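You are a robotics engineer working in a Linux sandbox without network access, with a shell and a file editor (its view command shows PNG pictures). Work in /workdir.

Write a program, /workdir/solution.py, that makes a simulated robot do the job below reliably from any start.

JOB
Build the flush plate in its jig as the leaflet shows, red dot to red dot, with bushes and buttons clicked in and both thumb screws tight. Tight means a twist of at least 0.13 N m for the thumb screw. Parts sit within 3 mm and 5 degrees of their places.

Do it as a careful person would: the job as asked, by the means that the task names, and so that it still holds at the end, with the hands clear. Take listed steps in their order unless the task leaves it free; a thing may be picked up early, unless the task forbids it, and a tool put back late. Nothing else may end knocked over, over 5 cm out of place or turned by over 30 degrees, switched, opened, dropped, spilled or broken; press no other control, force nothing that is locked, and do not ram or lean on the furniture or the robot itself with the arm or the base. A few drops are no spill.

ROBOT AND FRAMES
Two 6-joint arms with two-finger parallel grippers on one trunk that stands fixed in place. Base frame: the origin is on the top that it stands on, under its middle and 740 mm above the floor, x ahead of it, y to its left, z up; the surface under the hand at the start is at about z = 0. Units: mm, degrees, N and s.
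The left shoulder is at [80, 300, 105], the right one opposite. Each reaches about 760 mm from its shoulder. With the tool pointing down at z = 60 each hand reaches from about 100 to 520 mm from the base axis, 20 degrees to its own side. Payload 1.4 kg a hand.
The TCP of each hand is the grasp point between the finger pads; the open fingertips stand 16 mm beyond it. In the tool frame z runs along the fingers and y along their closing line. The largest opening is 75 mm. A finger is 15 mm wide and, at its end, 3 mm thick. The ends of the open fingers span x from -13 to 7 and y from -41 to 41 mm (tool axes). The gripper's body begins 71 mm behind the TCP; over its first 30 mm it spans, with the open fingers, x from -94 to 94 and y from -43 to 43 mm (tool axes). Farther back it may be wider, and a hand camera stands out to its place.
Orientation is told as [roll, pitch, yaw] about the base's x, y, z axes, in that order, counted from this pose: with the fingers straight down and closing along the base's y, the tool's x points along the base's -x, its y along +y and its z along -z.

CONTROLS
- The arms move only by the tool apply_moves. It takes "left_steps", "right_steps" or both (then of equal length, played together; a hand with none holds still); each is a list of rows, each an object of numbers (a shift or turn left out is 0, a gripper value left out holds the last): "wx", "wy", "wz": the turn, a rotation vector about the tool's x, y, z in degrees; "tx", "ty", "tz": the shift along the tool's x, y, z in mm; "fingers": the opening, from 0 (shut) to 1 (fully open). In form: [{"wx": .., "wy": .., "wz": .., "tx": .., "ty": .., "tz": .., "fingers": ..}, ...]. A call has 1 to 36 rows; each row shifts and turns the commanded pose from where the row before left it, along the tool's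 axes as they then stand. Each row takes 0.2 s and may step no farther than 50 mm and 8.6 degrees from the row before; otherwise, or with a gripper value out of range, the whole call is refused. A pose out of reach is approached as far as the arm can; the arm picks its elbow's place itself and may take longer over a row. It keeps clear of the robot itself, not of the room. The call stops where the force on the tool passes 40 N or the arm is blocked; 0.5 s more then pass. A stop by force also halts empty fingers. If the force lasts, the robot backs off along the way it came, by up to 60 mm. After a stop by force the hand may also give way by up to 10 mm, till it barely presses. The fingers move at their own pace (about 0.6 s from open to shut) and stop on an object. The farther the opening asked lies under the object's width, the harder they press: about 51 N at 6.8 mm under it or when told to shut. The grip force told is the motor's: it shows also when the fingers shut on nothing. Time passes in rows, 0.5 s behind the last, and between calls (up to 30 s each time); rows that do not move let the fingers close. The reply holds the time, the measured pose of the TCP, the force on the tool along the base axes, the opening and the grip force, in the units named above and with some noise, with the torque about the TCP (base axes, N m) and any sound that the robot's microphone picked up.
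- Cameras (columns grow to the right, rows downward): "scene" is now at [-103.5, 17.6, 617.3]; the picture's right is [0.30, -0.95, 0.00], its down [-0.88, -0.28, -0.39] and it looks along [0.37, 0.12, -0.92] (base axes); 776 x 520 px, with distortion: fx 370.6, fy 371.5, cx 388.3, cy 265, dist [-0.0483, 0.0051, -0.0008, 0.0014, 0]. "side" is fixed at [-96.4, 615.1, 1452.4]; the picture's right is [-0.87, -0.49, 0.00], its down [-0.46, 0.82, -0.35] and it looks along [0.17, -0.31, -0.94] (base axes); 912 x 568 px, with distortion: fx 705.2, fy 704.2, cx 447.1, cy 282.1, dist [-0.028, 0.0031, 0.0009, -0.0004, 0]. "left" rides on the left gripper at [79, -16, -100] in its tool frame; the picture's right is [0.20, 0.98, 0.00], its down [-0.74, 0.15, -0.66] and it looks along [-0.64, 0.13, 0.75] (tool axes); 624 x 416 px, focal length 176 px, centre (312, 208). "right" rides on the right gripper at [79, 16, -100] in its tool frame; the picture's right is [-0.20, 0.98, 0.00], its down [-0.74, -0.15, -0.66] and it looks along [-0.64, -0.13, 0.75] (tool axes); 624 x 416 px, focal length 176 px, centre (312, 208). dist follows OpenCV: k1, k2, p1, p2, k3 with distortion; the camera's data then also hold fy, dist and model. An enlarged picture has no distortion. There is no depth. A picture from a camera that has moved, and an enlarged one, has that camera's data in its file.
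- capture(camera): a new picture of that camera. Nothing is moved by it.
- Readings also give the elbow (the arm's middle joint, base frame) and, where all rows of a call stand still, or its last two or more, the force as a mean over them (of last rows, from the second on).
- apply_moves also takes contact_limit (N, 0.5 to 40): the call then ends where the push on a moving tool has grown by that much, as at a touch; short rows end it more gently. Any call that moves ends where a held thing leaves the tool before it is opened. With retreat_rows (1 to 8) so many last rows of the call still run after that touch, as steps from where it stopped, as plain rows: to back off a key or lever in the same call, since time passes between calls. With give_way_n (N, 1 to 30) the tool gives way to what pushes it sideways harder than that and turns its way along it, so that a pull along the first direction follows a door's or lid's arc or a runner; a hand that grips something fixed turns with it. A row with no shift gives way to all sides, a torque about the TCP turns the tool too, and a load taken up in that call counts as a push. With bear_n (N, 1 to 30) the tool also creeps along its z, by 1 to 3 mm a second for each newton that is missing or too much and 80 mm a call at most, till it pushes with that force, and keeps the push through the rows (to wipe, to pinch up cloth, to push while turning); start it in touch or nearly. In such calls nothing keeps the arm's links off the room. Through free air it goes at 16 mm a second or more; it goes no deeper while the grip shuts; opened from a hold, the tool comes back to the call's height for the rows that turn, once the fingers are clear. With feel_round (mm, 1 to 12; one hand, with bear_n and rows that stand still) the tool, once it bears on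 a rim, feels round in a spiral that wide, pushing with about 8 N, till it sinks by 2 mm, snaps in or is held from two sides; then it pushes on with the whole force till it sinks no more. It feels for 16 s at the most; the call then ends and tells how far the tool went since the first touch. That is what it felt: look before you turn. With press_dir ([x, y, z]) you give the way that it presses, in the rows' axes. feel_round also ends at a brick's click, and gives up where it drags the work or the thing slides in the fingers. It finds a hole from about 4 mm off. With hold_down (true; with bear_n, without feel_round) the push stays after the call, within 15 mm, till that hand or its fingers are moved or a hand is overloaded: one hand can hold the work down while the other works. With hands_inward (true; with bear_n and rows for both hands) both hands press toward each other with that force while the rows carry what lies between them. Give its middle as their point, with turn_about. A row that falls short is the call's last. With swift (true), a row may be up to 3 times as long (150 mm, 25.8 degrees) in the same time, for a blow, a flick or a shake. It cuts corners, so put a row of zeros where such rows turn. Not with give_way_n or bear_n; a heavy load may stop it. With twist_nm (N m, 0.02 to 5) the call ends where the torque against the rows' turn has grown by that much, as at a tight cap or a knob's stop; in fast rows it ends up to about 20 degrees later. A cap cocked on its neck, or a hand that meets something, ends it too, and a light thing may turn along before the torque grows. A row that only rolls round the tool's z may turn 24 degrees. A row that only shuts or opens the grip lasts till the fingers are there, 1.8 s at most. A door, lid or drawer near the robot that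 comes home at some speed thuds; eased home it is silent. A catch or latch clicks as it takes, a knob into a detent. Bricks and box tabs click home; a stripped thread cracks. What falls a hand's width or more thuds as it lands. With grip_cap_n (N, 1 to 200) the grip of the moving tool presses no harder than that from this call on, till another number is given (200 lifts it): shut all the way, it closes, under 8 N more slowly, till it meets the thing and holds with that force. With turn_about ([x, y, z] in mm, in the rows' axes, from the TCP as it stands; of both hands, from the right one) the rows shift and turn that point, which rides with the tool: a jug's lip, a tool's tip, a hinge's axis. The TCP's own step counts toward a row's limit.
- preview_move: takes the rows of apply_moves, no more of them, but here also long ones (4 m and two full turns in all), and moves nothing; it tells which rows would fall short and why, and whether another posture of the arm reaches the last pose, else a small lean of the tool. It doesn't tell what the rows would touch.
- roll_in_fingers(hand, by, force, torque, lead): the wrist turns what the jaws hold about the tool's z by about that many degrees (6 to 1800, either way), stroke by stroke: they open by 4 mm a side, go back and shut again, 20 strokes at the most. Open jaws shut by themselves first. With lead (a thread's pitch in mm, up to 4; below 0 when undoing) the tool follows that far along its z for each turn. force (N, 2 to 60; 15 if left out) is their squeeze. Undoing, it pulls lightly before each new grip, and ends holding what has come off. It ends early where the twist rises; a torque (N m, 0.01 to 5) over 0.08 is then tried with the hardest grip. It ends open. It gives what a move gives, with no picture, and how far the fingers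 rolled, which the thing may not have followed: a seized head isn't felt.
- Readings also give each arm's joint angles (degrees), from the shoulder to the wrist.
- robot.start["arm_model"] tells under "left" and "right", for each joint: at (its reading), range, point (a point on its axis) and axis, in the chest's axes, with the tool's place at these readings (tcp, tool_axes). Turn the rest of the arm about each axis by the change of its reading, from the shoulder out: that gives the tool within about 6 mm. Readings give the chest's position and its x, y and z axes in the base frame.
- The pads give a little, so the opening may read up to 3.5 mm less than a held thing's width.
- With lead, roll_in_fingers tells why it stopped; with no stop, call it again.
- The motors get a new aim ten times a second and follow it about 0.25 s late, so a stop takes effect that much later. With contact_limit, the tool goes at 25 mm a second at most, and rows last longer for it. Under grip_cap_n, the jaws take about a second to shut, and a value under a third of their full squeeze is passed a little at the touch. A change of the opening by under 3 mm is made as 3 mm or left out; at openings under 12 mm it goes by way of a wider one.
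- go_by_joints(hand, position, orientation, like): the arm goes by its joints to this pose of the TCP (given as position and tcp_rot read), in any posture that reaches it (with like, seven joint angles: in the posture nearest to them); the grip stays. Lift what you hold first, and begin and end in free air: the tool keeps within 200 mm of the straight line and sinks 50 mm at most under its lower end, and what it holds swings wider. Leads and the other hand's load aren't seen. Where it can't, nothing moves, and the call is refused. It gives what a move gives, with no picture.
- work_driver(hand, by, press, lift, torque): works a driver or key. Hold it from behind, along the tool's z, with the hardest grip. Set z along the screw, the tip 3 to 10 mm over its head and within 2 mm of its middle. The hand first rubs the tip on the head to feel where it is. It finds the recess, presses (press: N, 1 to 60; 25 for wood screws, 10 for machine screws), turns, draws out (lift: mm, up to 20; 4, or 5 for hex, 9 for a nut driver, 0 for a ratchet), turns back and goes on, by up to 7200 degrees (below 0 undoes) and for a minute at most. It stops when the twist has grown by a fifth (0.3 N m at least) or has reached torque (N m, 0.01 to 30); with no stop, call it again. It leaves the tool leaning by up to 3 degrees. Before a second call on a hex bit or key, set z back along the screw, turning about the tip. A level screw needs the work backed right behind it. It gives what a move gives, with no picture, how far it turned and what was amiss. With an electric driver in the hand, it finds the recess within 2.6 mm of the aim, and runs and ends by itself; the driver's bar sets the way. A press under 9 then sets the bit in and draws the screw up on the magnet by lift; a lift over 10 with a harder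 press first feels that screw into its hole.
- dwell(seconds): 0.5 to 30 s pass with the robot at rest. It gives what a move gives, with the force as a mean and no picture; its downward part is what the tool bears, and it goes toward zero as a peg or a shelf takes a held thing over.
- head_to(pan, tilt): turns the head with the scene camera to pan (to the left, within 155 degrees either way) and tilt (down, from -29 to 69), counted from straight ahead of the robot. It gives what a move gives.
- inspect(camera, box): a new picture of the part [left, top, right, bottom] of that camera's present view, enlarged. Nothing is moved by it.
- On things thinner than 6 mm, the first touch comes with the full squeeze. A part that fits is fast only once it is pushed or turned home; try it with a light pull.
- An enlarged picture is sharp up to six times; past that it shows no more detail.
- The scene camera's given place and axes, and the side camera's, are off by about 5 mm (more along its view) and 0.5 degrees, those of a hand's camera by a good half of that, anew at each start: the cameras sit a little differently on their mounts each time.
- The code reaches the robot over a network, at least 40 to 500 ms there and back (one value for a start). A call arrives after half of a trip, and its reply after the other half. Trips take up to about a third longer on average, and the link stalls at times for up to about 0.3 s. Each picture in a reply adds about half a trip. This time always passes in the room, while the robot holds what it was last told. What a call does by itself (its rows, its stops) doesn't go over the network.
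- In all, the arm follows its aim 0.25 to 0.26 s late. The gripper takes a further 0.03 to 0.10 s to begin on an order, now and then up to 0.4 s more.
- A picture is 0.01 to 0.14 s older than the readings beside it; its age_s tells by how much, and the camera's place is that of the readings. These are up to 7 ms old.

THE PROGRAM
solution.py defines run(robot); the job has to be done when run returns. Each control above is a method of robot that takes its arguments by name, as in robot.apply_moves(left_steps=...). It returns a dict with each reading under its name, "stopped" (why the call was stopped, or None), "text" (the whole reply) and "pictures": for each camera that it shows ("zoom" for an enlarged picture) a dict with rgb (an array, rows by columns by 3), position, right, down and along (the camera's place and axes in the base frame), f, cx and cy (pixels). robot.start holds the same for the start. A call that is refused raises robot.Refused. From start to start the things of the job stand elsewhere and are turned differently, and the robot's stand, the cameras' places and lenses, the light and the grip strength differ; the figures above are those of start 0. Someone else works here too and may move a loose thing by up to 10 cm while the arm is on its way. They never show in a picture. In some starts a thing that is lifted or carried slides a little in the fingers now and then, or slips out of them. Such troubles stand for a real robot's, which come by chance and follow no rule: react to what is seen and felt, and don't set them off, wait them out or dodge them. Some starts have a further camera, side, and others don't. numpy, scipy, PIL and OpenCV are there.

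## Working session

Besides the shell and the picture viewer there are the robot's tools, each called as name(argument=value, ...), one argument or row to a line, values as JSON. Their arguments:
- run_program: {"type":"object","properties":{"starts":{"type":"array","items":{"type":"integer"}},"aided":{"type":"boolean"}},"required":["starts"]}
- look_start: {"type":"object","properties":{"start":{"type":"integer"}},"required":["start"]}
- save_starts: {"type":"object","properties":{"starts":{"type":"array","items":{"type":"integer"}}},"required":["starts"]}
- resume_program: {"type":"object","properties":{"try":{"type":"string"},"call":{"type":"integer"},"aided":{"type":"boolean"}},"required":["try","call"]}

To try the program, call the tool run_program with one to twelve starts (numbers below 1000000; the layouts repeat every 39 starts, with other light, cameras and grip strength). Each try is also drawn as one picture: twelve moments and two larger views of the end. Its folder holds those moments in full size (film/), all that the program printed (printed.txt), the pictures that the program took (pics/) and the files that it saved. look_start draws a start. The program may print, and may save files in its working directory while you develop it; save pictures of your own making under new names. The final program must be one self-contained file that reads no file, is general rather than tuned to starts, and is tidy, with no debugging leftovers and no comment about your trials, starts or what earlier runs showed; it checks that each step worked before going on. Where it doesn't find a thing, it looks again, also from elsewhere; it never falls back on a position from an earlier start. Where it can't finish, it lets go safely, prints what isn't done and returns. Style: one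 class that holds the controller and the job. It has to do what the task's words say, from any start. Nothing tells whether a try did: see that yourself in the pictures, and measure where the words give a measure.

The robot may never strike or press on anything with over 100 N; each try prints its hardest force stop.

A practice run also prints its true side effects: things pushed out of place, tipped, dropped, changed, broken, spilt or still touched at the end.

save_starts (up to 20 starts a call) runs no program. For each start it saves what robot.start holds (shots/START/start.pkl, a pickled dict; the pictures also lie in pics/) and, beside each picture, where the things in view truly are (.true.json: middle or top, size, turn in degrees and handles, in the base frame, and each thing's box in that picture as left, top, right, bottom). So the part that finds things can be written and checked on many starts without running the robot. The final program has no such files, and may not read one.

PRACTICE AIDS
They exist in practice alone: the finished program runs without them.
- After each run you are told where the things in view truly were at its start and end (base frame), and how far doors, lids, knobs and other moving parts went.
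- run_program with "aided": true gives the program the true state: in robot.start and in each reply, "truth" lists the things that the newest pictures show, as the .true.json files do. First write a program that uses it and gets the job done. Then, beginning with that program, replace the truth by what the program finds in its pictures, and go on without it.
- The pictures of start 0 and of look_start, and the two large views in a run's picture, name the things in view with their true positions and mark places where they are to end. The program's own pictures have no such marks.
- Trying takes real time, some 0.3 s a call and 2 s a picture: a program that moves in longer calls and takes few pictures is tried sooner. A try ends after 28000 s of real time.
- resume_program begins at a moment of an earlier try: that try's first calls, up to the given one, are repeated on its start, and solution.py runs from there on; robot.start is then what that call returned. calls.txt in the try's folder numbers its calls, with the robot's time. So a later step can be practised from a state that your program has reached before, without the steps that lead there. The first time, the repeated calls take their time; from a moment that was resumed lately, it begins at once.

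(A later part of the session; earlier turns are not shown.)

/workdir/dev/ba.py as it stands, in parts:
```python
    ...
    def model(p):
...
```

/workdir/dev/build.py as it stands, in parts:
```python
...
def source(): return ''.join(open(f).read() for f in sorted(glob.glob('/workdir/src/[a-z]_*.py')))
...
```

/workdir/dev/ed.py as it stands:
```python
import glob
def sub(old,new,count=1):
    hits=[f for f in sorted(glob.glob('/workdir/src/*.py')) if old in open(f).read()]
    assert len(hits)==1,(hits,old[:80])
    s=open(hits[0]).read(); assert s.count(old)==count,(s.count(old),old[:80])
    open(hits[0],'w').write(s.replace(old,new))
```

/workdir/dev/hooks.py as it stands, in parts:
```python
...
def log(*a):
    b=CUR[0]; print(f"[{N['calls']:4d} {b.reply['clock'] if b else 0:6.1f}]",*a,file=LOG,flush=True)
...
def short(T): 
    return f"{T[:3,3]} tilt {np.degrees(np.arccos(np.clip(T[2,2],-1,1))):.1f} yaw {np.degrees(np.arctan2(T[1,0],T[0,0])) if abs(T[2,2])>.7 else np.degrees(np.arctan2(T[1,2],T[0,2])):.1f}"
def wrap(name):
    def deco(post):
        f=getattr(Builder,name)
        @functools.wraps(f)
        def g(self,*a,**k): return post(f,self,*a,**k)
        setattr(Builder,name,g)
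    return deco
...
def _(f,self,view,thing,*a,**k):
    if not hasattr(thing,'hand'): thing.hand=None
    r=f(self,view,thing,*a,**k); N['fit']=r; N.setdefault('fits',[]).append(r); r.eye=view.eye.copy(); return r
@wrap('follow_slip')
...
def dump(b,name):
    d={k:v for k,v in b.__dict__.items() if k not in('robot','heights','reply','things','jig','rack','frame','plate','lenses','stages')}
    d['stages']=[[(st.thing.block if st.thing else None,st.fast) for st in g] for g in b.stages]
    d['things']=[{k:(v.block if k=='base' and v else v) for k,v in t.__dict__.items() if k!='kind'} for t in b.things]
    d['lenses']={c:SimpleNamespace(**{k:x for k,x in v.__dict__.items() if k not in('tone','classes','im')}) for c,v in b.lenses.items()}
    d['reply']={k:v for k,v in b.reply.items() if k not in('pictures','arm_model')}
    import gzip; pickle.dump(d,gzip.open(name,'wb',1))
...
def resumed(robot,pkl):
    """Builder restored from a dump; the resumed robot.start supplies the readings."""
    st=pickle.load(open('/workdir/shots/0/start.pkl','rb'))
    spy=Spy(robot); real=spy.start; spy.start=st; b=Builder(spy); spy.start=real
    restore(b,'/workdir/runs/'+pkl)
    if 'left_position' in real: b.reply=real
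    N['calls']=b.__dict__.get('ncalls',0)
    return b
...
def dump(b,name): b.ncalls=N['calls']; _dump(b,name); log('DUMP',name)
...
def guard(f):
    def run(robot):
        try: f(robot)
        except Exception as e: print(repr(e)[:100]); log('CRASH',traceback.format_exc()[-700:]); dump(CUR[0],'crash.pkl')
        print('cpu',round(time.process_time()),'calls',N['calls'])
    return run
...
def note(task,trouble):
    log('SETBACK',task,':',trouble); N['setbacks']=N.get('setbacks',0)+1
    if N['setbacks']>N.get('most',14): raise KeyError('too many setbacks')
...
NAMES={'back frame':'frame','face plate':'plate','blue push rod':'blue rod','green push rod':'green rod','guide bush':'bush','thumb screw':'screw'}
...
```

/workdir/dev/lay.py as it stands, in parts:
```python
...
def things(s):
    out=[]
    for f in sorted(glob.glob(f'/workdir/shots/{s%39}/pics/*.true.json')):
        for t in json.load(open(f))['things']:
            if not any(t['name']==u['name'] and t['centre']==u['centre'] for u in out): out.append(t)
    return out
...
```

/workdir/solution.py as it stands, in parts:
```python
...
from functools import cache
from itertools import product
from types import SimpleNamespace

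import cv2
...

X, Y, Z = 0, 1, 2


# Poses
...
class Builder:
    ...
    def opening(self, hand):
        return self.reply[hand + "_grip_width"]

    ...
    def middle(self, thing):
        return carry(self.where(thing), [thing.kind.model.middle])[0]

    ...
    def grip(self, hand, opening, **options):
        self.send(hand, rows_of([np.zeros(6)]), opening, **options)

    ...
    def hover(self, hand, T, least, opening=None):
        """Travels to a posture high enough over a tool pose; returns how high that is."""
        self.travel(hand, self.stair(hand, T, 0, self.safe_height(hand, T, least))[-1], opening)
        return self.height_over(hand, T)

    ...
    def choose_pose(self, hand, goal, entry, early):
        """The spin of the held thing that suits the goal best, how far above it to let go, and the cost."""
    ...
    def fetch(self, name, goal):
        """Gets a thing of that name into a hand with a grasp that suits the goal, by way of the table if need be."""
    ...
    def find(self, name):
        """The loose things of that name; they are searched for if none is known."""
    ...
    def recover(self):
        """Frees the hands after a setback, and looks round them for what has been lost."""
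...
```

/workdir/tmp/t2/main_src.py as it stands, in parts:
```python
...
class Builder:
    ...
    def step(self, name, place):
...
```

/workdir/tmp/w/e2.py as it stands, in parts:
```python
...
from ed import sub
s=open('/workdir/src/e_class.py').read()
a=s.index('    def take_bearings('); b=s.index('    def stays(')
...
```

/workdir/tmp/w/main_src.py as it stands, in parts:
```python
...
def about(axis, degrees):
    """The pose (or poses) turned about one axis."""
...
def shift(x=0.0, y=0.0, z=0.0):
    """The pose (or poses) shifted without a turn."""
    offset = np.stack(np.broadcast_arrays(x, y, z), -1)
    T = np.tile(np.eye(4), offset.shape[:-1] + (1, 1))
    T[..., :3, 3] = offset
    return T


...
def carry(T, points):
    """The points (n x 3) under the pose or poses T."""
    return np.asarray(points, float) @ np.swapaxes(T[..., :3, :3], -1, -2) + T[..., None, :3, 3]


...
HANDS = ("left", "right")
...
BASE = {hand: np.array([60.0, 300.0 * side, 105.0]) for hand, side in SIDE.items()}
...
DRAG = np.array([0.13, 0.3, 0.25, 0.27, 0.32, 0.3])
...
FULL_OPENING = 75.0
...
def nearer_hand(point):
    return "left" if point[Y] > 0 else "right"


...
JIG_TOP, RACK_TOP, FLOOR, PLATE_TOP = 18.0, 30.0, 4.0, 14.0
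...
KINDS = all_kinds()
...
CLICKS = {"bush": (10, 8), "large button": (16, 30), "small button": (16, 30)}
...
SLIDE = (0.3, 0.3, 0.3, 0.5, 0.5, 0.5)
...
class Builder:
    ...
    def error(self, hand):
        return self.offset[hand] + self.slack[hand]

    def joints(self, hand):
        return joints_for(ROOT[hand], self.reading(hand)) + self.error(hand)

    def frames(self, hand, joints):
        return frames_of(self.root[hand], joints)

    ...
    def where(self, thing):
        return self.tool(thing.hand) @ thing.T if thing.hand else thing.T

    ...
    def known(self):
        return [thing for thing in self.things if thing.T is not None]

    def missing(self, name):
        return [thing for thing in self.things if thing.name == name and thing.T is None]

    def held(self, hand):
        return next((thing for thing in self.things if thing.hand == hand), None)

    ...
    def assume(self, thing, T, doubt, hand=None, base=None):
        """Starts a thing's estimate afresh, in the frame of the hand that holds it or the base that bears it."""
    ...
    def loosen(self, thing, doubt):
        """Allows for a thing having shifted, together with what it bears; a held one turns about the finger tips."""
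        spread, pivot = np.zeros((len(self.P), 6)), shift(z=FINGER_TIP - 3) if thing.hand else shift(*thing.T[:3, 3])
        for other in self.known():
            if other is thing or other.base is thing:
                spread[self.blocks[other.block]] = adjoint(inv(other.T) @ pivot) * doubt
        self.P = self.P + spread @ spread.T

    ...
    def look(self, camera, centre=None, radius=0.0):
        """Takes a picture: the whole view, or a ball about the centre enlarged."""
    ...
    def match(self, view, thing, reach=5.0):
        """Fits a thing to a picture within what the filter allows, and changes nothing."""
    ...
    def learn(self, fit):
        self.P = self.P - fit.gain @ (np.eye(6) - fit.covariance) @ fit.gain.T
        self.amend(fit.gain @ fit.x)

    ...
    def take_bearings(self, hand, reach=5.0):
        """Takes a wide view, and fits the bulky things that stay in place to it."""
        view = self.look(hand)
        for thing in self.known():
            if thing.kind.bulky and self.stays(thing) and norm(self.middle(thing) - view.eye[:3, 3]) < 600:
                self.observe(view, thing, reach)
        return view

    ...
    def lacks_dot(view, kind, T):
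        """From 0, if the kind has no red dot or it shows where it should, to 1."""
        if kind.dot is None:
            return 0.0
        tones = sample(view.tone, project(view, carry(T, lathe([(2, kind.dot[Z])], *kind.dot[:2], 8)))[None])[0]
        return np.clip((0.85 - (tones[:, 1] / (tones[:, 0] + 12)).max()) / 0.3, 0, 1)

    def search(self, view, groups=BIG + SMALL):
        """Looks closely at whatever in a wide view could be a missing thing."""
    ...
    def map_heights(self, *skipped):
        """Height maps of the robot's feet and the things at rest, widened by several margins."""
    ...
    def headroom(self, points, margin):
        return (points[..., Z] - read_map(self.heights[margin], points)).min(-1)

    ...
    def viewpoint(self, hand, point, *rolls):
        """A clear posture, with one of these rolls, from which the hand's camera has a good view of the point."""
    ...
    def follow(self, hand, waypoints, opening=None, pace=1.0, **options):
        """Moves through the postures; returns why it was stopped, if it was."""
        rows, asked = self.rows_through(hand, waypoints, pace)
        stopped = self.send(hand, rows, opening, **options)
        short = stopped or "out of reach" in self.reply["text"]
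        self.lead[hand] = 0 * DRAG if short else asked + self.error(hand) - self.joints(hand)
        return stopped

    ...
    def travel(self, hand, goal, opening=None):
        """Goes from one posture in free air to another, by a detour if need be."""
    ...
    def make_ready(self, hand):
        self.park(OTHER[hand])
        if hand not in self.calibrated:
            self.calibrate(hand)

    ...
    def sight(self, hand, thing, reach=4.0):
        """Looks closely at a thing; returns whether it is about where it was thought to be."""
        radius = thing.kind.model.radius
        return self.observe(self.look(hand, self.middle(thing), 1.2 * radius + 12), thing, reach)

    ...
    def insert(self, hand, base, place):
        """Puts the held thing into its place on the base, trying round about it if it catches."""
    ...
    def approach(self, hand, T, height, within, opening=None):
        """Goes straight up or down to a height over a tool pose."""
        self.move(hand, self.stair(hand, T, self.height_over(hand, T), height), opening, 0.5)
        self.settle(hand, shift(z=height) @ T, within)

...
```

```bash
cd /workdir && for r in 040_start139 042_start192 051_start396 040_start132; do echo == $r; grep -A40 "left the tool; the commanded pose is now the measured one" runs/$r/log.txt | grep -m3 "recognise.*-> \(frame\|plate\)\|PLAN" | cut -c1-200; done; grep -m8 "recognise.*frame ->" <(sed -n '121,$p' runs/051_start416/log.txt) | cut -c1-200; ls runs/051_start416/*.pkl; cat runs/051_start416/printed.txt | head
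```

```text
== 040_start139
== 042_start192
[ 427  527.3] recognise 427 [425. 380.] frame -> plate [390.7 265.3   0. ] tilt 0.0 yaw -92.6 plate:0.79(0.73,1) plate:0.78(0.71,1) plate:0.73(0.68,1)
[ 428  527.3] PLAN plate [391.1 265.3  -0. ] tilt 0.1 yaw -92.6 left cost 2.5 rise 6 w 10 q [ -9.  10. 117.  38.   1.   7.] tilt 15 
== 051_start396
[  88  135.6] recognise 88 [180. 455.] frame -> frame [188.8 485.2  -0. ] tilt 0.0 yaw 109.6 frame:0.75(0.68,1) frame:0.69(0.58,1) large button:0.61(0.53,1)
[  89  135.6] PLAN frame [188.6 485.1   0. ] tilt 0.0 yaw 109.6 left cost 5.2 rise 6 w 4 q [ 53.   3. 123.  50.   7.  56.] tilt 8 
[ 509  688.6] recognise 509 [535. 410.] frame -> plate [474.3 306.2  -0. ] tilt 0.0 yaw -108.6 plate:0.86(0.77,1) plate:0.80(0.66,1) plate:0.80(0.72,1)
== 040_start132
[ 401  508.1] recognise 401 [550. 425.] frame -> plate [442.7 470.6  -0. ] tilt 0.1 yaw 167.6 plate:0.82(0.71,1) plate:0.76(0.59,1) plate:0.75(0.65,1)
[ 402  508.1] PLAN plate [443.3 470.6  -0.1] tilt 0.2 yaw 167.7 left cost 6.5 rise 6 w 25 q [ 17.  33.  86.  48.  -7. -28.] tilt 15 
[ 120  173.5] recognise 120 [ 310. -335.] frame -> None  large button:0.51(0.39,1) large button:0.49(0.37,1) large button:0.49(0.38,1)
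[ 120  173.5] recognise 120 [ 300. -220.] frame -> None  small button:0.51(0.45,1) large button:0.48(0.44,1) small button:0.47(0.37,1)
[ 120  173.5] recognise 120 [ 290. -420.] frame -> None  large button:0.54(0.41,1) large button:0.54(0.41,1) large button:0.52(0.38,1)
[ 124  188.7] recognise 124 [ 310. -330.] frame -> None  small button:0.44(0.31,1) large button:0.40(0.40,1) large button:0.40(0.35,1)
[ 126  192.2] recognise 126 [ 295. -230.] frame -> None  small button:0.58(0.39,1) small button:0.53(0.42,1) large button:0.52(0.43,1)
[ 128  195.8] recognise 128 [ 310. -330.] frame -> None  large button:0.44(0.39,1) large button:0.39(0.36,1) small button:0.39(0.31,1)
[ 132  203.2] recognise 132 [ 310. -330.] frame -> None  large button:0.42(0.38,1) small button:0.41(0.29,1) large button:0.41(0.40,1)
[ 134  206.6] recognise 134 [ 295. -230.] frame -> None  small button:0.59(0.39,1) small button:0.54(0.42,1) large button:0.52(0.43,1)
runs/051_start416/c102.pkl
runs/051_start416/crash.pkl
runs/051_start416/rec.pkl
KeyError('too many setbacks')
cpu 711 calls 1359
```

```bash
cd /workdir && grep -A22 "left the tool; the commanded pose is now the measured one" runs/040_start139/log.txt | cut -c1-170 | head -26; grep -c . runs/040_start139/log.txt; grep "SETBACK\|DONE" runs/040_start139/log.txt | cut -c1-140 | head; ls runs/040_start139/film
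```

```text
[ 256  335.9]   apply l 21   -> [402.4 172.6  80.7] F [ 0.5  1.4 -0.3] w 0.0 46.2 stopped in row 21 (left hand): the held thing left the tool; the commanded pose is now t
[ 256  341.8] SETBACK put in a frame : stopped in row 21 (left hand): the held thing left the tool; the commanded pose is now the measured one
[ 257  341.8]   apply l 1  f=0 -> [402.4 172.7  80.6] F [-0.5  0.2  0.9] w 0.0 46.0  
[ 258  342.7]   apply l 1  f=12 -> [402.5 172.9  80.6] F [-0.4 -0.1  0.1] w 12.1 0.0  
[ 259  343.8]   apply l 1   -> [402.5 172.9  80.6] F [-0.5  0.4  1.1] w 12.1 0.1  
[ 260  344.7]   apply l 1   -> [401.6 173.2  99.7] F [-1.   1.4 -1. ] w 12.1 0.1  
[ 261  345.6]   apply l 1  f=75 -> [402.  172.7 102.1] F [-1.8  0.7 -1.3] w 74.8 0.1  
[ 262  347.0] see l jig  NO sup 0.31 seen 0.97 chi 3.3 d [-2.1 -4.7 -1.1 -0.7  0.  -0.3] [407.1 200.2  -0. ] tilt 0.0 yaw -135.1
[ 262  347.0] see l rack  NO sup 0.40 seen 0.98 chi 2.0 d [-0.7  0.6  1.1  0.  -0.6 -0.1] [164.   -6.6   0.2] tilt 0.2 yaw -134.8
[ 262  347.0] recognise 262 [425. 200.] frame -> None  large button:0.49(0.37,1) small button:0.47(0.36,1) large button:0.45(0.33,1)
[ 262  347.0] recognise 262 [345. 135.] frame -> None  large button:0.53(0.36,1) large button:0.44(0.35,1) large button:0.44(0.37,1)
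[ 262  347.0] recognise 262 [555. 310.] frame -> None  large button:0.59(0.45,1) large button:0.52(0.47,1) small button:0.47(0.43,1)
[ 262  347.0] STEP fit frame
[ 263  347.0]   apply l 16   -> [236.9 580.3 219.7] F [-1.1 -0.9 -3.3] w 74.8 0.1  
[ 264  352.6]   apply r 1   -> [ 195.3 -533.4  209.3] F [ 1.1 -1.5  1.6] w 75.0 0.1  
[ 266  355.3] see s jig  OK sup 0.65 seen 0.99 chi 0.3 d [-0.3  0.   0.   0.  -0.  -0. ] [407.2 200.2  -0.1] tilt 0.0 yaw -135.1
[ 266  355.3] see s rack  OK sup 0.85 seen 1.00 chi 2.2 d [ 1.6 -5.4 -0.   0.   0.  -0.2] [159.2  -4.1   0.2] tilt 0.2 yaw -135.0
[ 266  355.3] recognise 266 [ 710. -180.] frame -> None  large button:0.41(0.26,1) large button:0.39(0.25,1) plate:0.30(0.23,1)
[ 266  355.3] recognise 266 [ 720. -165.] frame -> None  large button:0.40(0.26,1) large button:0.39(0.25,1) plate:0.29(0.23,1)
[ 266  355.3] recognise 266 [ 735. -155.] frame -> None  large button:0.36(0.22,1) large button:0.35(0.21,1) plate:0.29(0.23,1)
[ 266  355.3] recognise 266 [ 745. -140.] frame -> None  plate:0.30(0.23,1) plate:0.29(0.23,1) plate:0.26(0.22,1)
[ 266  355.3] recognise 266 [ 760. -130.] frame -> None  plate:0.28(0.22,1) plate:0.28(0.22,1) frame:-0.07(0.24,1)
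[ 266  355.3] recognise 266 [ 770. -115.] frame -> None  plate:0.30(0.21,1) frame:-0.07(0.24,1) frame:-0.07(0.24,1)
[ 266  355.3] recognise 266 [ 785. -105.] frame -> None  plate:0.30(0.21,1) frame:-0.07(0.24,1) frame:-0.07(0.24,1)
631
[  28   48.1] DONE survey lost []
[  53   89.1] SETBACK put in a frame : the frame or its place is not seen
[  80  122.7] SETBACK put in a frame : the frame or its place is not seen
[ 105  153.2] SETBACK put in a frame : the frame or its place is not seen
[ 130  183.7] SETBACK put in a frame : the frame or its place is not seen
[ 156  215.5] SETBACK put in a frame : the frame or its place is not seen
[ 181  247.1] SETBACK put in a frame : the frame or its place is not seen
[ 206  277.9] SETBACK put in a frame : the frame or its place is not seen
[ 233  310.5] SETBACK put in a frame : the frame or its place is not seen
[ 256  341.8] SETBACK put in a frame : stopped in row 21 (left hand): the held thing left the tool; the commanded pose is now the measured o
00_0s.png
01_34s.png
02_64s.png
03_117s.png
04_184s.png
05_287s.png
06_368s.png
07_467s.png
08_501s.png
09_579s.png
10_599s.png
11_625s.png
```

```bash
cd /workdir && cat > tmp/w/e3.py <<'EOF'
import sys; sys.path.insert(0,'/workdir/dev')
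from ed import sub
# B
sub('''        caught, enough = 0, max(early + 2, 3.6)
''','''        caught, enough = 0, max(early, self.held(hand).kind.early, 1.6) + 2
''')
sub('''            self.approach(hand, T, entry + 5, 4)
            self.loosen(thing, SLIDE)
''','''            caught = self.joints(hand)
            self.approach(hand, T, entry + 5, 4)
            self.loosen(thing, SLIDE)
            if not self.sight(hand, base):
                # The part has jammed and lifted its base: both are set down again.
                self.follow(hand, [caught], pace=0.2)
                return
''')
# C
sub('''                           bulky=model.radius > 100)
''','''                           flat=model.radius > 40, bulky=model.radius > 100)
''')
sub('''SLIP = (3, 0.3, 3, 1, 4, 1)
''','''SLIP = (3, 0.3, 3, 1, 4, 1)
FALLEN = (15, 15, 5, 4, 4, 8)
''')
sub('''        self.things = [SimpleNamespace(name=name, kind=KINDS[name], T=None, hand=None, base=None, built=False,
                                       block=n, width=0.0, peg=None, tried={hand: [] for hand in HANDS})
''','''        self.things = [SimpleNamespace(name=name, kind=KINDS[name], T=None, hand=None, base=None, built=False, block=n,
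                                       width=0.0, peg=None, trail=[], tried={hand: [] for hand in HANDS})
''')
sub('''        self.learn(fit)
        return fit.support

''','''        self.learn(fit)
        thing.trail = [self.where(thing)]
        return True

''')
sub('''fit.x @ fit.x > 60:
            return 0.0
''','''fit.x @ fit.x > 60:
            return False
''')
sub('''about where it should be; returns the support, or 0."""''','''about where it should be; returns whether it does."""''')
sub('''        """The rows that go through the postures, and the joint readings that they end by asking for.
''','''        """The rows that go through the postures, and the postures that they ask for.
''')
sub('''poses[1:]]), path[-1] + leads[-1]
''','''poses[1:]]), path + leads + self.error(hand)
''')
sub('''        self.lead[hand] = 0 * DRAG if short else asked + self.error(hand) - self.joints(hand)
''','''        self.lead[hand] = 0 * DRAG if short else asked[-1] - self.joints(hand)
        if thing := self.held(hand):
            reached = norm(asked - self.joints(hand), axis=1).argmin()
            thing.trail = self.frames(hand, asked[reached::-1][:4])[6] @ thing.T
''')
sub('''        self.map_heights()
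        poses, picks = thing.T @ kind.spins[:, None] @ kind.grasps, {}
''','''        # The map would put a tilted flat thing in the way of all its own grasps.
        self.map_heights(thing if kind.flat and thing.T[Z, Z] < np.cos(np.radians(1.8)) else None)
        poses, picks = thing.T @ kind.spins[:, None] @ kind.grasps, {}
''')
sub('''        self.travel(hand, self.viewpoint(hand, point, 0, 45, -45, 90, -90), FULL_OPENING)
        self.search(self.take_bearings(hand))
''','''        self.travel(hand, self.viewpoint(hand, point, 0, 45, -45, 90, -90), FULL_OPENING)
        self.search(self.take_bearings(hand))

    def retrace(self, thing, roll):
        """Looks for a lost flat thing under the poses that it last had, where it may lie askew on other things."""
        trail, kind, found = thing.trail, thing.kind, []
        point = np.r_[np.mean(trail, 0)[:2, 3], JIG_TOP]
        hand = nearer_hand(point)
        self.make_ready(hand)
        self.travel(hand, self.viewpoint(hand, point, roll), FULL_OPENING)
        self.search(self.take_bearings(hand))
        if thing.T is not None:
            return
        view = self.look(hand, point, kind.model.radius + 80)
        self.map_heights()
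        for n in range(120):
            T, (x, y, turn) = trail[n % len(trail)], self.random.normal(size=3) * (n / 4, n / 4, n / 10)
            T = self.laid(kind, shift(x + T[X, 3], y + T[Y, 3]) @ about(Z, turn + heading_of(T[:, X])))
            for reach in (15, 6):
                self.assume(thing, T, FALLEN)
                fit = self.match(view, thing, reach)
                T = fit.T
            found.append((fit.support * min(1, 1.5 * fit.seen) - 0.35 * self.lacks_dot(view, kind, T), T))
        merit, T = max(found, key=lambda entry: entry[0])
        self.assume(thing, T, FALLEN)
        if merit < 0.7 or not self.sight(hand, thing):
            thing.T = None

    def laid(self, kind, T):
        """The pose in which a flat thing that sinks from T comes to lie: the one with its middle lowest."""
        poses = (T @ about(Y, np.arange(-16, 17, 2))[:, None] @ about(X, np.arange(-30, 31, 3))).reshape(-1, 4, 4)
        gaps = self.headroom(carry(poses, kind.model.edges[::3, :3] * (0.95, 0.9, 1)), 1)
        return shift(z=-gaps.max()) @ poses[gaps.argmax()]
''')
sub('''        for turn in range(20):
            found = [thing for thing in self.known() if thing.name == name and not thing.built]
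''','''        for turn in range(20):
            for thing in self.missing(name):
                if thing.kind.flat and len(thing.trail) and turn < 3:
                    self.retrace(thing, (0, 60, -60)[turn])
            found = [thing for thing in self.known() if thing.name == name and not thing.built]
''')
sub('''def from_segment(''','''def heading_of(way):
    return np.degrees(np.arctan2(way[Y], way[X]))


def from_segment(''')
sub('''np.degrees(np.arctan2(self.jig.T[Y, X], self.jig.T[X, X]))''','''heading_of(self.jig.T[:, X])''')
sub('''np.degrees(np.arctan2(*(T[:2, 3] - BASE[hand][:2])[::-1]))''','''heading_of(T[:3, 3] - BASE[hand])''')
sub('''np.degrees(np.arctan2(*(point - BASE[hand])[1::-1]))''','''heading_of(point - BASE[hand])''')
sub('''        step.thing, step.fast, self.reviewed = thing, step.name not in (*CLICKS, "screw"), False
''','''        step.thing, self.reviewed = thing, False
''')
sub('''        step.fast |= step.name in CLICKS and self.clicked
''','''        step.fast = step.name in CLICKS and self.clicked
''')
EOF
python3 tmp/w/e3.py && python3 -c "import sys;sys.path.insert(0,'dev');import build;open('tmp/new.py','w').write(build.source())" && cat dev/lint.py | head -20; grep -n "\.fast" src/*.py dev/hooks.py | cut -c1-170; grep -n "arctan2" src/*.py; grep -n "DUMP\|STEP" runs/051_start411/log.txt | cut -c1-80 | tail -42 | paste - - 
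```

```text
import sys,ast,re,collections; sys.path.insert(0,'/workdir/dev'); import build
s=build.source()
for n,l in enumerate(s.split('\n'),1):
    if len(l)>120 or l.rstrip()!=l: print(n,len(l),l)
tree=ast.parse(s); words=collections.Counter(re.findall(r'[A-Za-z_]\w*',s))
for node in ast.walk(tree):
    if isinstance(node,ast.FunctionDef):
        if words[node.name]<2 and node.name!='__init__': print('unused def',node.name)
        names=collections.Counter(x.id for x in ast.walk(node) if isinstance(x,ast.Name) and isinstance(x.ctx,ast.Load))
        for x in ast.walk(node):
            if isinstance(x,ast.Name) and isinstance(x.ctx,ast.Store) and x.id!='_' and not names[x.id]: print('unused var',node.name,x.id)
        for a in node.args.args:
            if a.arg!='self' and not names[a.arg]: print('unused arg',node.name,a.arg)
for node in tree.body:
    if isinstance(node,ast.Assign):
        for x in ast.walk(node.targets[0]):
            if isinstance(x,ast.Name) and words[x.id]<2: print('unused global',x.id)
for a in set(re.findall(r'self\.(\w+)',s)):
    if len(re.findall(r'\b'+a+r'\b',s))<2: print('attr once',a)
print('lines',s.count('\n'))
src/g_job.py:242:        step.fast = True
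src/g_job.py:278:                step.fast = True
src/g_job.py:396:        step.thing, step.fast, thing.built, thing.T = None, False, False, None
src/g_job.py:414:        step.fast = step.name in CLICKS and self.clicked
src/g_job.py:454:                     if step.name in CLICKS and not step.fast]
src/g_job.py:456:                     if step.name == "screw" and not step.fast]
dev/hooks.py:85:    d['stages']=[[(st.thing.block if st.thing else None,st.fast) for st in g] for g in b.stages]
dev/hooks.py:96:        for st,(k,f) in zip(g,e): st.thing,st.fast=None if k is None else b.things[k],f
dev/hooks.py:152:        log('DONE',name,*((a[0].name,a[0].fast,rel(self,a[0].thing,a[0].base,a[0].place)) if a else ('lost',[t.name for t in self.lost()])))
src/a_head.py:71:    return np.degrees(np.arctan2(way[Y], way[X]))
src/b_robot.py:64:    swing = np.degrees(np.arctan2(y, x))
src/b_robot.py:66:    pitch = np.arctan2(R[..., 0, 2], R[..., 2, 2])
src/b_robot.py:70:    lean = np.arctan2(out, up) - np.arccos(np.where(np.abs(cosine) < 1, cosine, np.nan))
src/b_robot.py:71:    forearm = np.arctan2(264 * np.cos(lean) - up, out - 264 * np.sin(lean)) + np.arctan2(60, 245)
src/b_robot.py:73:            -np.arcsin(np.clip(R[..., 1, 2], -1, 1)), np.arctan2(R[..., 1, 0], R[..., 1, 1]))
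142:[ 104  112.9] STEP fit bush	184:[ 140  144.8] DUMP c140.pkl
185:[ 140  144.8] STEP click bush	206:[ 159  159.3] DUMP c159.pkl
207:[ 159  159.3] STEP fit blue rod	274:[ 211  230.6] DUMP c211.pkl
275:[ 211  230.6] STEP fit green rod	351:[ 265  312.4] DUMP c265.pkl
352:[ 265  312.4] STEP fit rocker	437:[ 328  404.6] DUMP c328.pkl
438:[ 328  404.6] STEP fit rocker	501:[ 376  466.4] DUMP c376.pkl
502:[ 376  466.4] STEP fit spring	539:[ 402  494.7] DUMP c402.pkl
540:[ 402  494.7] STEP fit spring	581:[ 432  528.4] DUMP c432.pkl
582:[ 432  528.4] STEP fit spring	623:[ 462  560.6] DUMP c462.pkl
624:[ 462  560.6] STEP fit spring	664:[ 491  594.1] DUMP c491.pkl
665:[ 491  594.1] STEP review 	692:[ 504  597.5] DUMP c504.pkl
693:[ 504  597.5] STEP fit plate	735:[ 536  635.4] DUMP c536.pkl
736:[ 536  635.4] STEP fit screw	803:[ 583  704.9] DUMP c583.pkl
804:[ 583  704.9] STEP fit screw	872:[ 631  773.8] DUMP c631.pkl
873:[ 631  773.8] STEP tighten screw	962:[ 715  999.2] DUMP c715.pkl
963:[ 715  999.2] STEP tighten screw	1056:[ 803 1221.3] DUMP c803.pkl
1057:[ 803 1221.3] STEP review 	1090:[ 816 1225.3] DUMP c816.pkl
1091:[ 816 1225.3] STEP fit large button	1131:[ 842 1256.0] DUMP c842.pkl
1132:[ 842 1256.0] STEP fit small button	1170:[ 866 1280.8] DUMP c866.pkl
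1171:[ 866 1280.8] STEP click large button	1193:[ 883 1294.9] DUMP c883.pkl
1194:[ 883 1294.9] STEP click small button	1216:[ 900 1308.9] DUMP c900.pkl
```

```bash
cd /workdir && cat >> dev/hooks.py <<'EOF'

@wrap('retrace')
def _(f,self,thing,roll):
    log('RETRACE',thing.name,roll,short(thing.trail[0]),len(thing.trail)); dump(self,f"r{N['calls']}.pkl"); N['fits']=[]; t=time.process_time(); f(self,thing,roll)
    log('RETRACED',short(thing.T) if thing.T is not None else None,f'{time.process_time()-t:.0f}s')
def truth_of(name):
    L=N.get('truth') or []; L=L if isinstance(L,list) else L['things']
    return [(np.array(u['centre']),u.get('tilt')) for u in L if NAMES.get(u['name'],u['name'])==name or name in u['name']]
def drops(pkl,stage,which,offsets):
    def run(robot):
        b=resumed(robot,pkl); step=b.stages[stage][which]; rnd=np.random.default_rng(5)
        def tried(job):
            for n in range(4):
                try: return job()
                except RuntimeError as e: note('drop',e); b.recover()
            raise KeyError('gave up')
        for dx,dy,yaw in offsets:
            def job():
                goal=step.base.T@step.place; hand=b.fetch(step.name,goal); thing=b.held(hand); b.map_heights()
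                spin=b.choose_pose(hand,goal,thing.kind.entry,0)[0]
                b.hover(hand,goal@shift(dx,dy)@about(Z,yaw)@spin@inv(thing.T),thing.kind.entry+22)
                return hand,thing
            hand,thing=tried(job)
            thing.trail=[thing.trail[0]@shift(*rnd.normal(size=2)*np.hypot(dx,dy)/5)]
            log('DROP',dx,dy,yaw,short(b.where(thing))); b.grip(hand,b.opening(hand)+14); b.recover()
            b.find(step.name); log('FOUND',b.middle(thing),short(thing.T),'truth',truth_of(step.name)); dump(b,f"c{N['calls']}.pkl")
        tried(lambda:b.fit(step))
    return guard(run)
EOF
grep -n "DUMP" runs/051_start411/log.txt | head -2; cp dev/head.txt solution.py; echo "run=drops('051_start411/c'+'$(grep -m1 DUMP runs/051_start411/log.txt | sed 's/.*DUMP c//')',0,0,[(2,3,1),(8,-9,4),(-30,25,15),(20,-70,-10),(120,30,25),(-40,85,5)])" >> solution.py; cat solution.py | tail -1
```

```text
51:[  34   38.7] DUMP c34.pkl
95:[  65   80.8] DUMP c65.pkl
run=drops('051_start411/c'+'34.pkl',0,0,[(2,3,1),(8,-9,4),(-30,25,15),(20,-70,-10),(120,30,25),(-40,85,5)])
```

resume_program(
  try="051_start411",
  call=34,
  aided=true,
)

```text
start 411: the program ran to its end; ended at 464 s after 198 calls; force stops 0; side effects: none; picture: runs/052_start411/film.png
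truly, at the start (base frame, mm): back frame middle [161.0, 555.0, 16.0], turned 36.0 degrees; face plate middle [455.0, 654.0, 7.0], turned -108.0 degrees; blue push rod middle [476.0, 171.0, 5.0], turned -151.0 degrees; rocker middle [508.0, -23.0, 5.0], turned 130.0 degrees; green push rod middle [480.0, -129.0, 5.0], turned -30.0 degrees; rocker middle [603.0, -114.0, 5.0], turned -127.0 degrees; spring middle [289.0, 60.0, 45.0], turned -90.0 degrees; spring middle [289.0, 20.0, 45.0], turned -90.0 degrees; spring middle [289.0, -20.0, 45.0], turned -90.0 degrees; spring middle [289.0, -60.0, 45.0], turned -90.0 degrees; guide bush middle [459.0, 327.0, 9.0], turned -44.0 degrees; thumb screw middle [195.0, -104.0, 11.0], turned 123.0 degrees; large button middle [414.0, -9.0, 8.0], turned 93.0 degrees; guide bush middle [474.0, 287.0, 9.0], turned 165.0 degrees; thumb screw middle [358.0, -192.0, 11.0], turned -47.0 degrees; small button middle [109.0, 118.0, 8.0], turned -164.0 degrees
truly, at the end (base frame, mm): back frame middle [295.0, 281.0, 34.0], turned -90.0 degrees; face plate middle [455.0, 654.0, 7.0], turned -108.0 degrees; blue push rod middle [476.0, 171.0, 5.0], turned -151.0 degrees; rocker middle [508.0, -23.0, 5.0], turned 130.0 degrees; green push rod middle [480.0, -129.0, 5.0], turned -30.0 degrees; rocker middle [603.0, -114.0, 5.0], turned -127.0 degrees; spring middle [289.0, 60.0, 45.0], turned -90.0 degrees; spring middle [289.0, 20.0, 45.0], turned -90.0 degrees; spring middle [289.0, -20.0, 45.0], turned -90.0 degrees; spring middle [289.0, -60.0, 45.0], turned -90.0 degrees; thumb screw middle [195.0, -104.0, 11.0], turned 123.0 degrees; large button middle [414.0, -9.0, 8.0], turned 93.0 degrees; guide bush middle [475.0, 287.0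, 9.0], turned 165.0 degrees; thumb screw middle [358.0, -192.0, 11.0], turned -47.0 degrees; small button middle [107.0, 118.0, 8.0], turned -164.0 degrees; parts board middle [265.0, -40.0, 20.0], turned -90.0 degrees
cpu 235 calls 232
```

```bash
cd /workdir; grep "DROP\|FOUND\|RETRACE\|SETBACK\|PLAN\|SHOVE\|DONE\|SINK\|CRASH" runs/052_start411/log.txt | cut -c1-200
```

```text
[  34   38.9] PLAN frame [159.8 556.5   0.1] tilt 0.1 yaw 35.7 left cost 2.3 rise 6 w 7 q [ 74.  14. 113.  53.   0.  52.] tilt 0 
[  56   77.7] DROP 2 3 1 [298.3 279.8  51.5] tilt 0.3 yaw -88.4
[  63   84.1] RETRACE frame 0 [296.9 280.7  51.8] tilt 0.6 yaw -89.2 1
[  67   89.8] RETRACED [293.6 280.8  16.9] tilt 0.2 yaw -90.1 23s
[  67   89.8] FOUND [293.6 280.8  33.4] [293.6 280.8  16.9] tilt 0.2 yaw -90.1 truth [(array([295., 280.,  34.]), 0)]
[  67   89.8] PLAN frame [293.6 280.8  16.9] tilt 0.2 yaw -90.1 left cost 2.2 rise 6 w 7 q [ -8.   6. 118.  57.  -0.   8.] tilt 0 
[  79  123.7] DROP 8 -9 4 [286.4 273.   52.1] tilt 0.2 yaw -86.4
[  86  129.7] RETRACE frame 0 [287.6 274.3  54.2] tilt 0.5 yaw -85.7 1
[  90  135.3] RETRACED [288.4 273.   28.4] tilt 7.0 yaw -86.3 22s
[  90  135.3] FOUND [290.2 273.7  44.8] [288.4 273.   28.4] tilt 7.0 yaw -86.3 truth [(array([289., 273.,  45.]), 7)]
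[  90  135.3] PLAN frame [288.4 273.   28.4] tilt 7.0 yaw -86.3 left cost 0.5 rise 6 w 7 q [ -7.   4. 118.  58.  -2.  11.] tilt 2 
[ 102  169.4] DROP -30 25 15 [320.5 310.8  51.9] tilt 0.1 yaw -74.9
[ 109  175.4] RETRACE frame 0 [325.8 304.6  52.2] tilt 0.5 yaw -74.4 1
[ 113  179.9] RETRACED [319.1 309.6  27.7] tilt 0.0 yaw -75.2 31s
[ 113  179.9] FOUND [319.1 309.6  44.2] [319.1 309.6  27.7] tilt 0.0 yaw -75.2 truth [(array([320., 308.,  45.]), 0)]
[ 113  179.9] PLAN frame [319.1 309.6  27.7] tilt 0.0 yaw -75.2 left cost 2.2 rise 6 w 7 q [  0.  11. 110.  60.  -0.  14.] tilt 0 
[ 125  223.2] DROP 20 -70 -10 [224.7 260.5  53.5] tilt 0.2 yaw -99.7
[ 132  229.4] RETRACE frame 0 [213.  270.8  52. ] tilt 0.3 yaw -100.3 1
[ 135  234.7] RETRACED None 21s
[ 143  269.8] RETRACE frame 60 [213.  270.8  52. ] tilt 0.3 yaw -100.3 1
[ 147  274.8] RETRACED [194.9 266.1  16.4] tilt 18.3 yaw -89.8 18s
[ 147  274.8] FOUND [189.7 266.1  32. ] [194.9 266.1  16.4] tilt 18.3 yaw -89.8 truth [(array([189., 265.,  32.]), 19)]
[ 147  274.8] PLAN frame [194.9 266.1  16.4] tilt 18.3 yaw -89.8 left cost 3.1 rise 6 w 7 q [-16. -12. 136.  60.  -2.  16.] tilt 4 
[ 160  308.7] DROP 120 30 25 [328.2 161.6  68.3] tilt 4.9 yaw -65.1
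[ 167  315.0] RETRACE frame 0 [370.9 159.2  75. ] tilt 4.7 yaw -64.7 1
[ 171  321.9] RETRACED [339.7 168.4  28.7] tilt 0.4 yaw -66.0 22s
[ 171  321.9] FOUND [339.6 168.3  45.2] [339.7 168.4  28.7] tilt 0.4 yaw -66.0 truth [(array([342., 167.,  45.]), 0)]
[ 171  321.9] PLAN frame [339.7 168.4  28.7] tilt 0.4 yaw -66.0 left cost 2.3 rise 6 w 7 q [-22.  20.  98.  63.  -0.  46.] tilt 0 
[ 183  357.1] DROP -40 85 5 [380.4 322.   52.1] tilt 0.2 yaw -85.1
[ 190  363.2] RETRACE frame 0 [357.2 316.4  51.7] tilt 0.5 yaw -85.1 1
[ 193  368.0] RETRACED None 31s
[ 201  412.7] RETRACE frame 60 [357.2 316.4  51.7] tilt 0.5 yaw -85.1 1
[ 205  416.7] RETRACED [414.8 331.3  12.9] tilt 10.9 yaw -89.5 21s
[ 205  416.7] FOUND [417.9 331.3  29.1] [414.8 331.3  12.9] tilt 10.9 yaw -89.5 truth [(array([416., 330.,  26.]), 12)]
[ 205  416.7] PLAN frame [414.8 331.3  12.9] tilt 10.9 yaw -89.5 left cost 0.4 rise 6 w 7 q [ 2. 28. 90. 59. -0. -1.] tilt 4 
[ 227  460.2] SINK frame True from [-0.6 -0.6 13.2] to [ 0.9  0.6 -0.2] early 0.0
[ 232  463.7] DONE fit frame False [-0.4  0.4 -0.3] tilt 0.3 yaw 0.1
```

View /workdir/runs/052_start411/film.png

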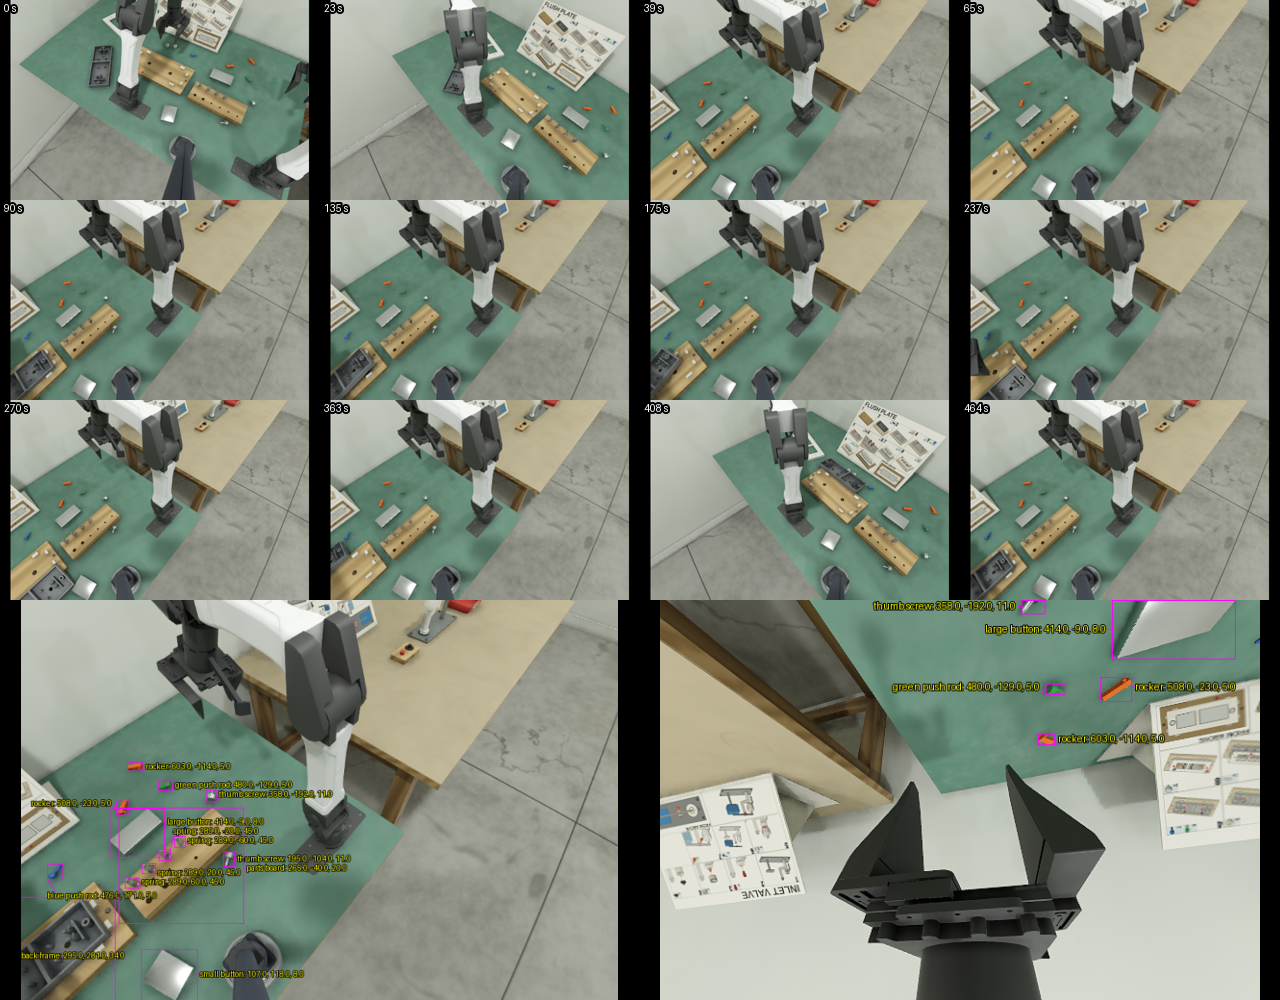

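```bash
cd /workdir && cat > tmp/w/e4.py <<'EOF'
import sys; sys.path.insert(0,'/workdir/dev')
from ed import sub
s=open('/workdir/src/e_class.py').read()
a=s.index('        for n in range(120):\n'); b=s.index('    def laid(')
sub(s[a:b],'''        for n in range(130):
            T, spread = (trail[n % len(trail)], n / 3) if n < 100 else (sorted(found, key=first_of)[-1 - n % 5][1], 12)
            x, y, turn = self.random.normal(size=3) * (spread, spread, spread / 2.5)
            T = self.laid(kind, shift(x + T[X, 3], y + T[Y, 3]) @ about(Z, turn + heading_of(T[:, X])))
            for reach in (15, 6):
                self.assume(thing, T, FALLEN)
                fit = self.match(view, thing, reach)
                T = fit.T
            found.append((fit.support * min(1, 1.5 * fit.seen) - 0.35 * self.lacks_dot(view, kind, T), T))
        merit, T = max(found, key=first_of)
        self.assume(thing, T, FALLEN)
        if merit < 0.7 or not self.sight(hand, thing):
            thing.T = None

''')
sub('''from itertools import product
''','''from itertools import product
from operator import itemgetter
''')
sub('''X, Y, Z = 0, 1, 2
''','''X, Y, Z = 0, 1, 2
first_of = itemgetter(0)
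''')
import glob
for f in glob.glob('/workdir/src/*.py'):
    s=open(f).read(); open(f,'w').write(s.replace('key=lambda entry: entry[0]','key=first_of'))
EOF
python3 tmp/w/e4.py; python3 dev/lint.py; sed -i "s/^                NOTE.*//" /dev/null; python3 - <<'EOF'
s=open('/workdir/dev/hooks.py').read()
s=s.replace("""    log('RETRACED',short(thing.T)""","""    log('  best',sorted([round(x.support,2) for x in N.get('all',[])])[-6:]); N['all']=[]
    log('RETRACED',short(thing.T)""").replace("""N['fit']=r; N.setdefault""","""N['fit']=r; N.setdefault('all',[]).append(SimpleNamespace(support=float(r.support))) if a and a[0]==6 else 0; N.setdefault""")
open('/workdir/dev/hooks.py','w').write(s)
EOF
cp dev/head.txt solution.py; echo "run=drops('051_start411/c504.pkl',5,0,[(1,1,0.5),(5,-4,2),(-12,9,-4),(-35,25,12),(20,-70,-10),(110,30,25)])" >> solution.py
```

```text
lines 2151sed: couldn't edit /dev/null: not a regular file
```

resume_program(
  try="051_start411",
  call=504,
  aided=true,
)

```text
start 411: the program ran to its end; ended at 932 s after 180 calls; force stops 0; side effects: none; picture: runs/053_start411/film.png
truly, at the start (base frame, mm): back frame middle [161.0, 555.0, 16.0], turned 36.0 degrees; face plate middle [455.0, 654.0, 7.0], turned -108.0 degrees; blue push rod middle [476.0, 171.0, 5.0], turned -151.0 degrees; rocker middle [508.0, -23.0, 5.0], turned 130.0 degrees; green push rod middle [480.0, -129.0, 5.0], turned -30.0 degrees; rocker middle [603.0, -114.0, 5.0], turned -127.0 degrees; spring middle [289.0, 60.0, 45.0], turned -90.0 degrees; spring middle [289.0, 20.0, 45.0], turned -90.0 degrees; spring middle [289.0, -20.0, 45.0], turned -90.0 degrees; spring middle [289.0, -60.0, 45.0], turned -90.0 degrees; guide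 bush middle [459.0, 327.0, 9.0], turned -44.0 degrees; thumb screw middle [195.0, -104.0, 11.0], turned 123.0 degrees; large button middle [414.0, -9.0, 8.0], turned 93.0 degrees; guide bush middle [474.0, 287.0, 9.0], turned 165.0 degrees; thumb screw middle [358.0, -192.0, 11.0], turned -47.0 degrees; small button middle [109.0, 118.0, 8.0], turned -164.0 degrees
truly, at the end (base frame, mm): back frame middle [295.0, 280.0, 34.0], turned -90.0 degrees; face plate middle [295.0, 280.0, 41.0], turned -90.0 degrees; blue push rod middle [295.0, 342.0, 24.0], turned 135.0 degrees; rocker middle [296.0, 208.0, 46.0], turned -91.0 degrees; green push rod middle [295.0, 218.0, 24.0], turned 134.0 degrees; rocker middle [296.0, 351.0, 46.0], turned 90.0 degrees; spring middle [277.0, 294.0, 37.0], turned -45.0 degrees; spring middle [313.0, 293.0, 37.0], turned -47.0 degrees; spring middle [278.0, 239.0, 37.0], turned -59.0 degrees; spring middle [314.0, 240.0, 37.0], turned -14.0 degrees; guide bush middle [295.0, 342.0, 23.0], turned -47.0 degrees; thumb screw middle [195.0, -104.0, 11.0], turned 123.0 degrees; large button middle [414.0, -9.0, 8.0], turned 93.0 degrees; guide bush middle [295.0, 218.0, 23.0], turned 165.0 degrees; thumb screw middle [358.0, -192.0, 11.0], turned -47.0 degrees; small button middle [109.0, 118.0, 8.0], turned -164.0 degrees
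cpu 157 calls 684
```

```bash
cd /workdir; grep "DROP\|FOUND\|RETRACE\|SETBACK\|PLAN\|SHOVE\|DONE\|SINK\|CRASH\|  best" runs/053_start411/log.txt | cut -c1-200; cp dev/head.txt solution.py; echo "run=drops('051_start411/c816.pkl',7,0,[(0,0,0),(4,-3,2),(-12,9,-6),(-35,25,12),(20,-60,-10),(90,10,25)])" >> solution.py
```

```text
[ 504  601.6] PLAN plate [456.5 656.4  -0. ] tilt 0.2 yaw -107.9 left cost 3.6 rise 6 w 10 q [ 46.  51.  57.  58. -26. -60.] tilt 30 
[ 516  619.2] DROP 1 1 0.5 [296.4 280.8  66.8] tilt 0.5 yaw -89.0
[ 523  625.5] RETRACE plate 0 [296.2 278.9  69.6] tilt 0.3 yaw -89.4 1
[ 527  631.6]   best [0.93, 0.93, 0.93, 0.93, 0.93, 0.93]
[ 527  631.6] RETRACED [295.9 280.   32.1] tilt 0.1 yaw -90.2 16s
[ 527  631.6] FOUND [295.9 280.   39.1] [295.9 280.   32.1] tilt 0.1 yaw -90.2 truth [(array([296., 280.,  41.]), 0)]
[ 527  631.6] PLAN plate [295.9 280.   32.1] tilt 0.1 yaw -90.2 left cost 0.5 rise 10 w 10 q [-10. -16. 136.  39.   3.   9.] tilt 23 
[ 539  659.7] DROP 5 -4 2 [290.  274.6  69.4] tilt 0.2 yaw -88.2
[ 546  665.8] RETRACE plate 0 [292.1 275.   71.7] tilt 0.3 yaw -87.9 1
[ 550  670.7]   best [0.93, 0.93, 0.93, 0.93, 0.93, 0.93]
[ 550  670.7] RETRACED [290.  274.1  42. ] tilt 7.3 yaw -87.6 21s
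[ 550  670.7] FOUND [289.1 273.9  49. ] [290.  274.1  42. ] tilt 7.3 yaw -87.6 truth [(array([289., 274.,  50.]), 7)]
[ 550  670.7] PLAN plate [290.  274.1  42. ] tilt 7.3 yaw -87.6 left cost 1.1 rise 6 w 10 q [-15. -24. 140.  37.   9.  15.] tilt 30 
[ 562  703.9] DROP -12 9 -4 [302.1 289.6  68.6] tilt 0.9 yaw -94.6
[ 569  709.9] RETRACE plate 0 [304.5 287.9  69.3] tilt 0.4 yaw -94.4 1
[ 573  716.7]   best [0.92, 0.92, 0.92, 0.92, 0.92, 0.92]
[ 573  716.7] RETRACED [312.  291.1  43.3] tilt 8.4 yaw -92.2 23s
[ 573  716.7] FOUND [313.  291.3  50.2] [312.  291.1  43.3] tilt 8.4 yaw -92.2 truth [(array([309., 290.,  50.]), 9)]
[ 573  716.7] PLAN plate [312.  291.1  43.3] tilt 8.4 yaw -92.2 left cost 4.7 rise 6 w 25 q [  9.  17. 103.  69.   7.  79.] tilt 10 
[ 585  753.1] DROP -35 25 12 [320.6 316.9  70.1] tilt 0.2 yaw -78.2
[ 592  759.1] RETRACE plate 0 [312.6 316.6  68.5] tilt 0.7 yaw -79.4 1
[ 596  766.2]   best [0.83, 0.83, 0.83, 0.83, 0.83, 0.83]
[ 596  766.2] RETRACED [366.4 332.8  25.6] tilt 29.3 yaw -86.8 23s
[ 596  766.2] FOUND [369.8 332.9  31.7] [366.4 332.8  25.6] tilt 29.3 yaw -86.8 truth [(array([370., 333.,  33.]), 29)]
[ 596  766.2] PLAN plate [366.4 332.8  25.6] tilt 29.3 yaw -86.8 left cost 0.5 rise 6 w 10 q [ 3. 28. 91. 69. -0.  0.] tilt 7 
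[ 608  802.7] DROP 20 -70 -10 [222.3 260.1  86.2] tilt 0.5 yaw -100.3
[ 615  809.3] RETRACE plate 0 [247.3 245.2  85.3] tilt 0.3 yaw -99.9 1
[ 619  815.3]   best [0.97, 0.97, 0.97, 0.97, 0.97, 0.97]
[ 619  815.3] RETRACED [191.4 273.8  19.8] tilt 21.4 yaw -83.4 20s
[ 619  815.3] FOUND [188.8 273.5  26.3] [191.4 273.8  19.8] tilt 21.4 yaw -83.4 truth [(array([189., 273.,  27.]), 22)]
[ 619  815.3] PLAN plate [191.4 273.8  19.8] tilt 21.4 yaw -83.4 left cost 7.5 rise 6 w 10 q [-12. -16. 139.  59.  -1.  19.] tilt 1 via [100. 590.   0.] tilt 0.0 yaw -90.0
[ 637  858.0] PLAN plate [100. 590.   0.] tilt 0.0 yaw -90.0 left cost 0.6 rise 6 w 10 q [ 87.   5. 124.  51. -21. -87.] tilt 23 
[ 649  873.3] DROP 110 30 25 [323.  171.6  65.8] tilt 0.6 yaw -65.3
[ 656  879.4] RETRACE plate 0 [302.4 152.2  67.1] tilt 0.3 yaw -64.9 1
[ 660  887.4]   best [0.92, 0.92, 0.92, 0.92, 0.92, 0.92]
[ 660  887.4] RETRACED [329.2 171.   36.2] tilt 9.1 yaw -66.6 20s
[ 660  887.4] FOUND [330.2 170.5  43.1] [329.2 171.   36.2] tilt 9.1 yaw -66.6 truth [(array([331., 170.,  44.]), 9)]
[ 660  887.4] PLAN plate [329.2 171.   36.2] tilt 9.1 yaw -66.6 left cost 6.1 rise 6 w 25 q [-10.   8. 113.  52. -22. -53.] tilt 24 
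[ 679  927.7] SINK plate True from [-0.2  0.8 15.9] to [-0.4 -0.5  1.1] early 0.0
[ 684  931.2] DONE fit plate False [-0.4  0.1  0.7] tilt 0.3 yaw 0.3
```

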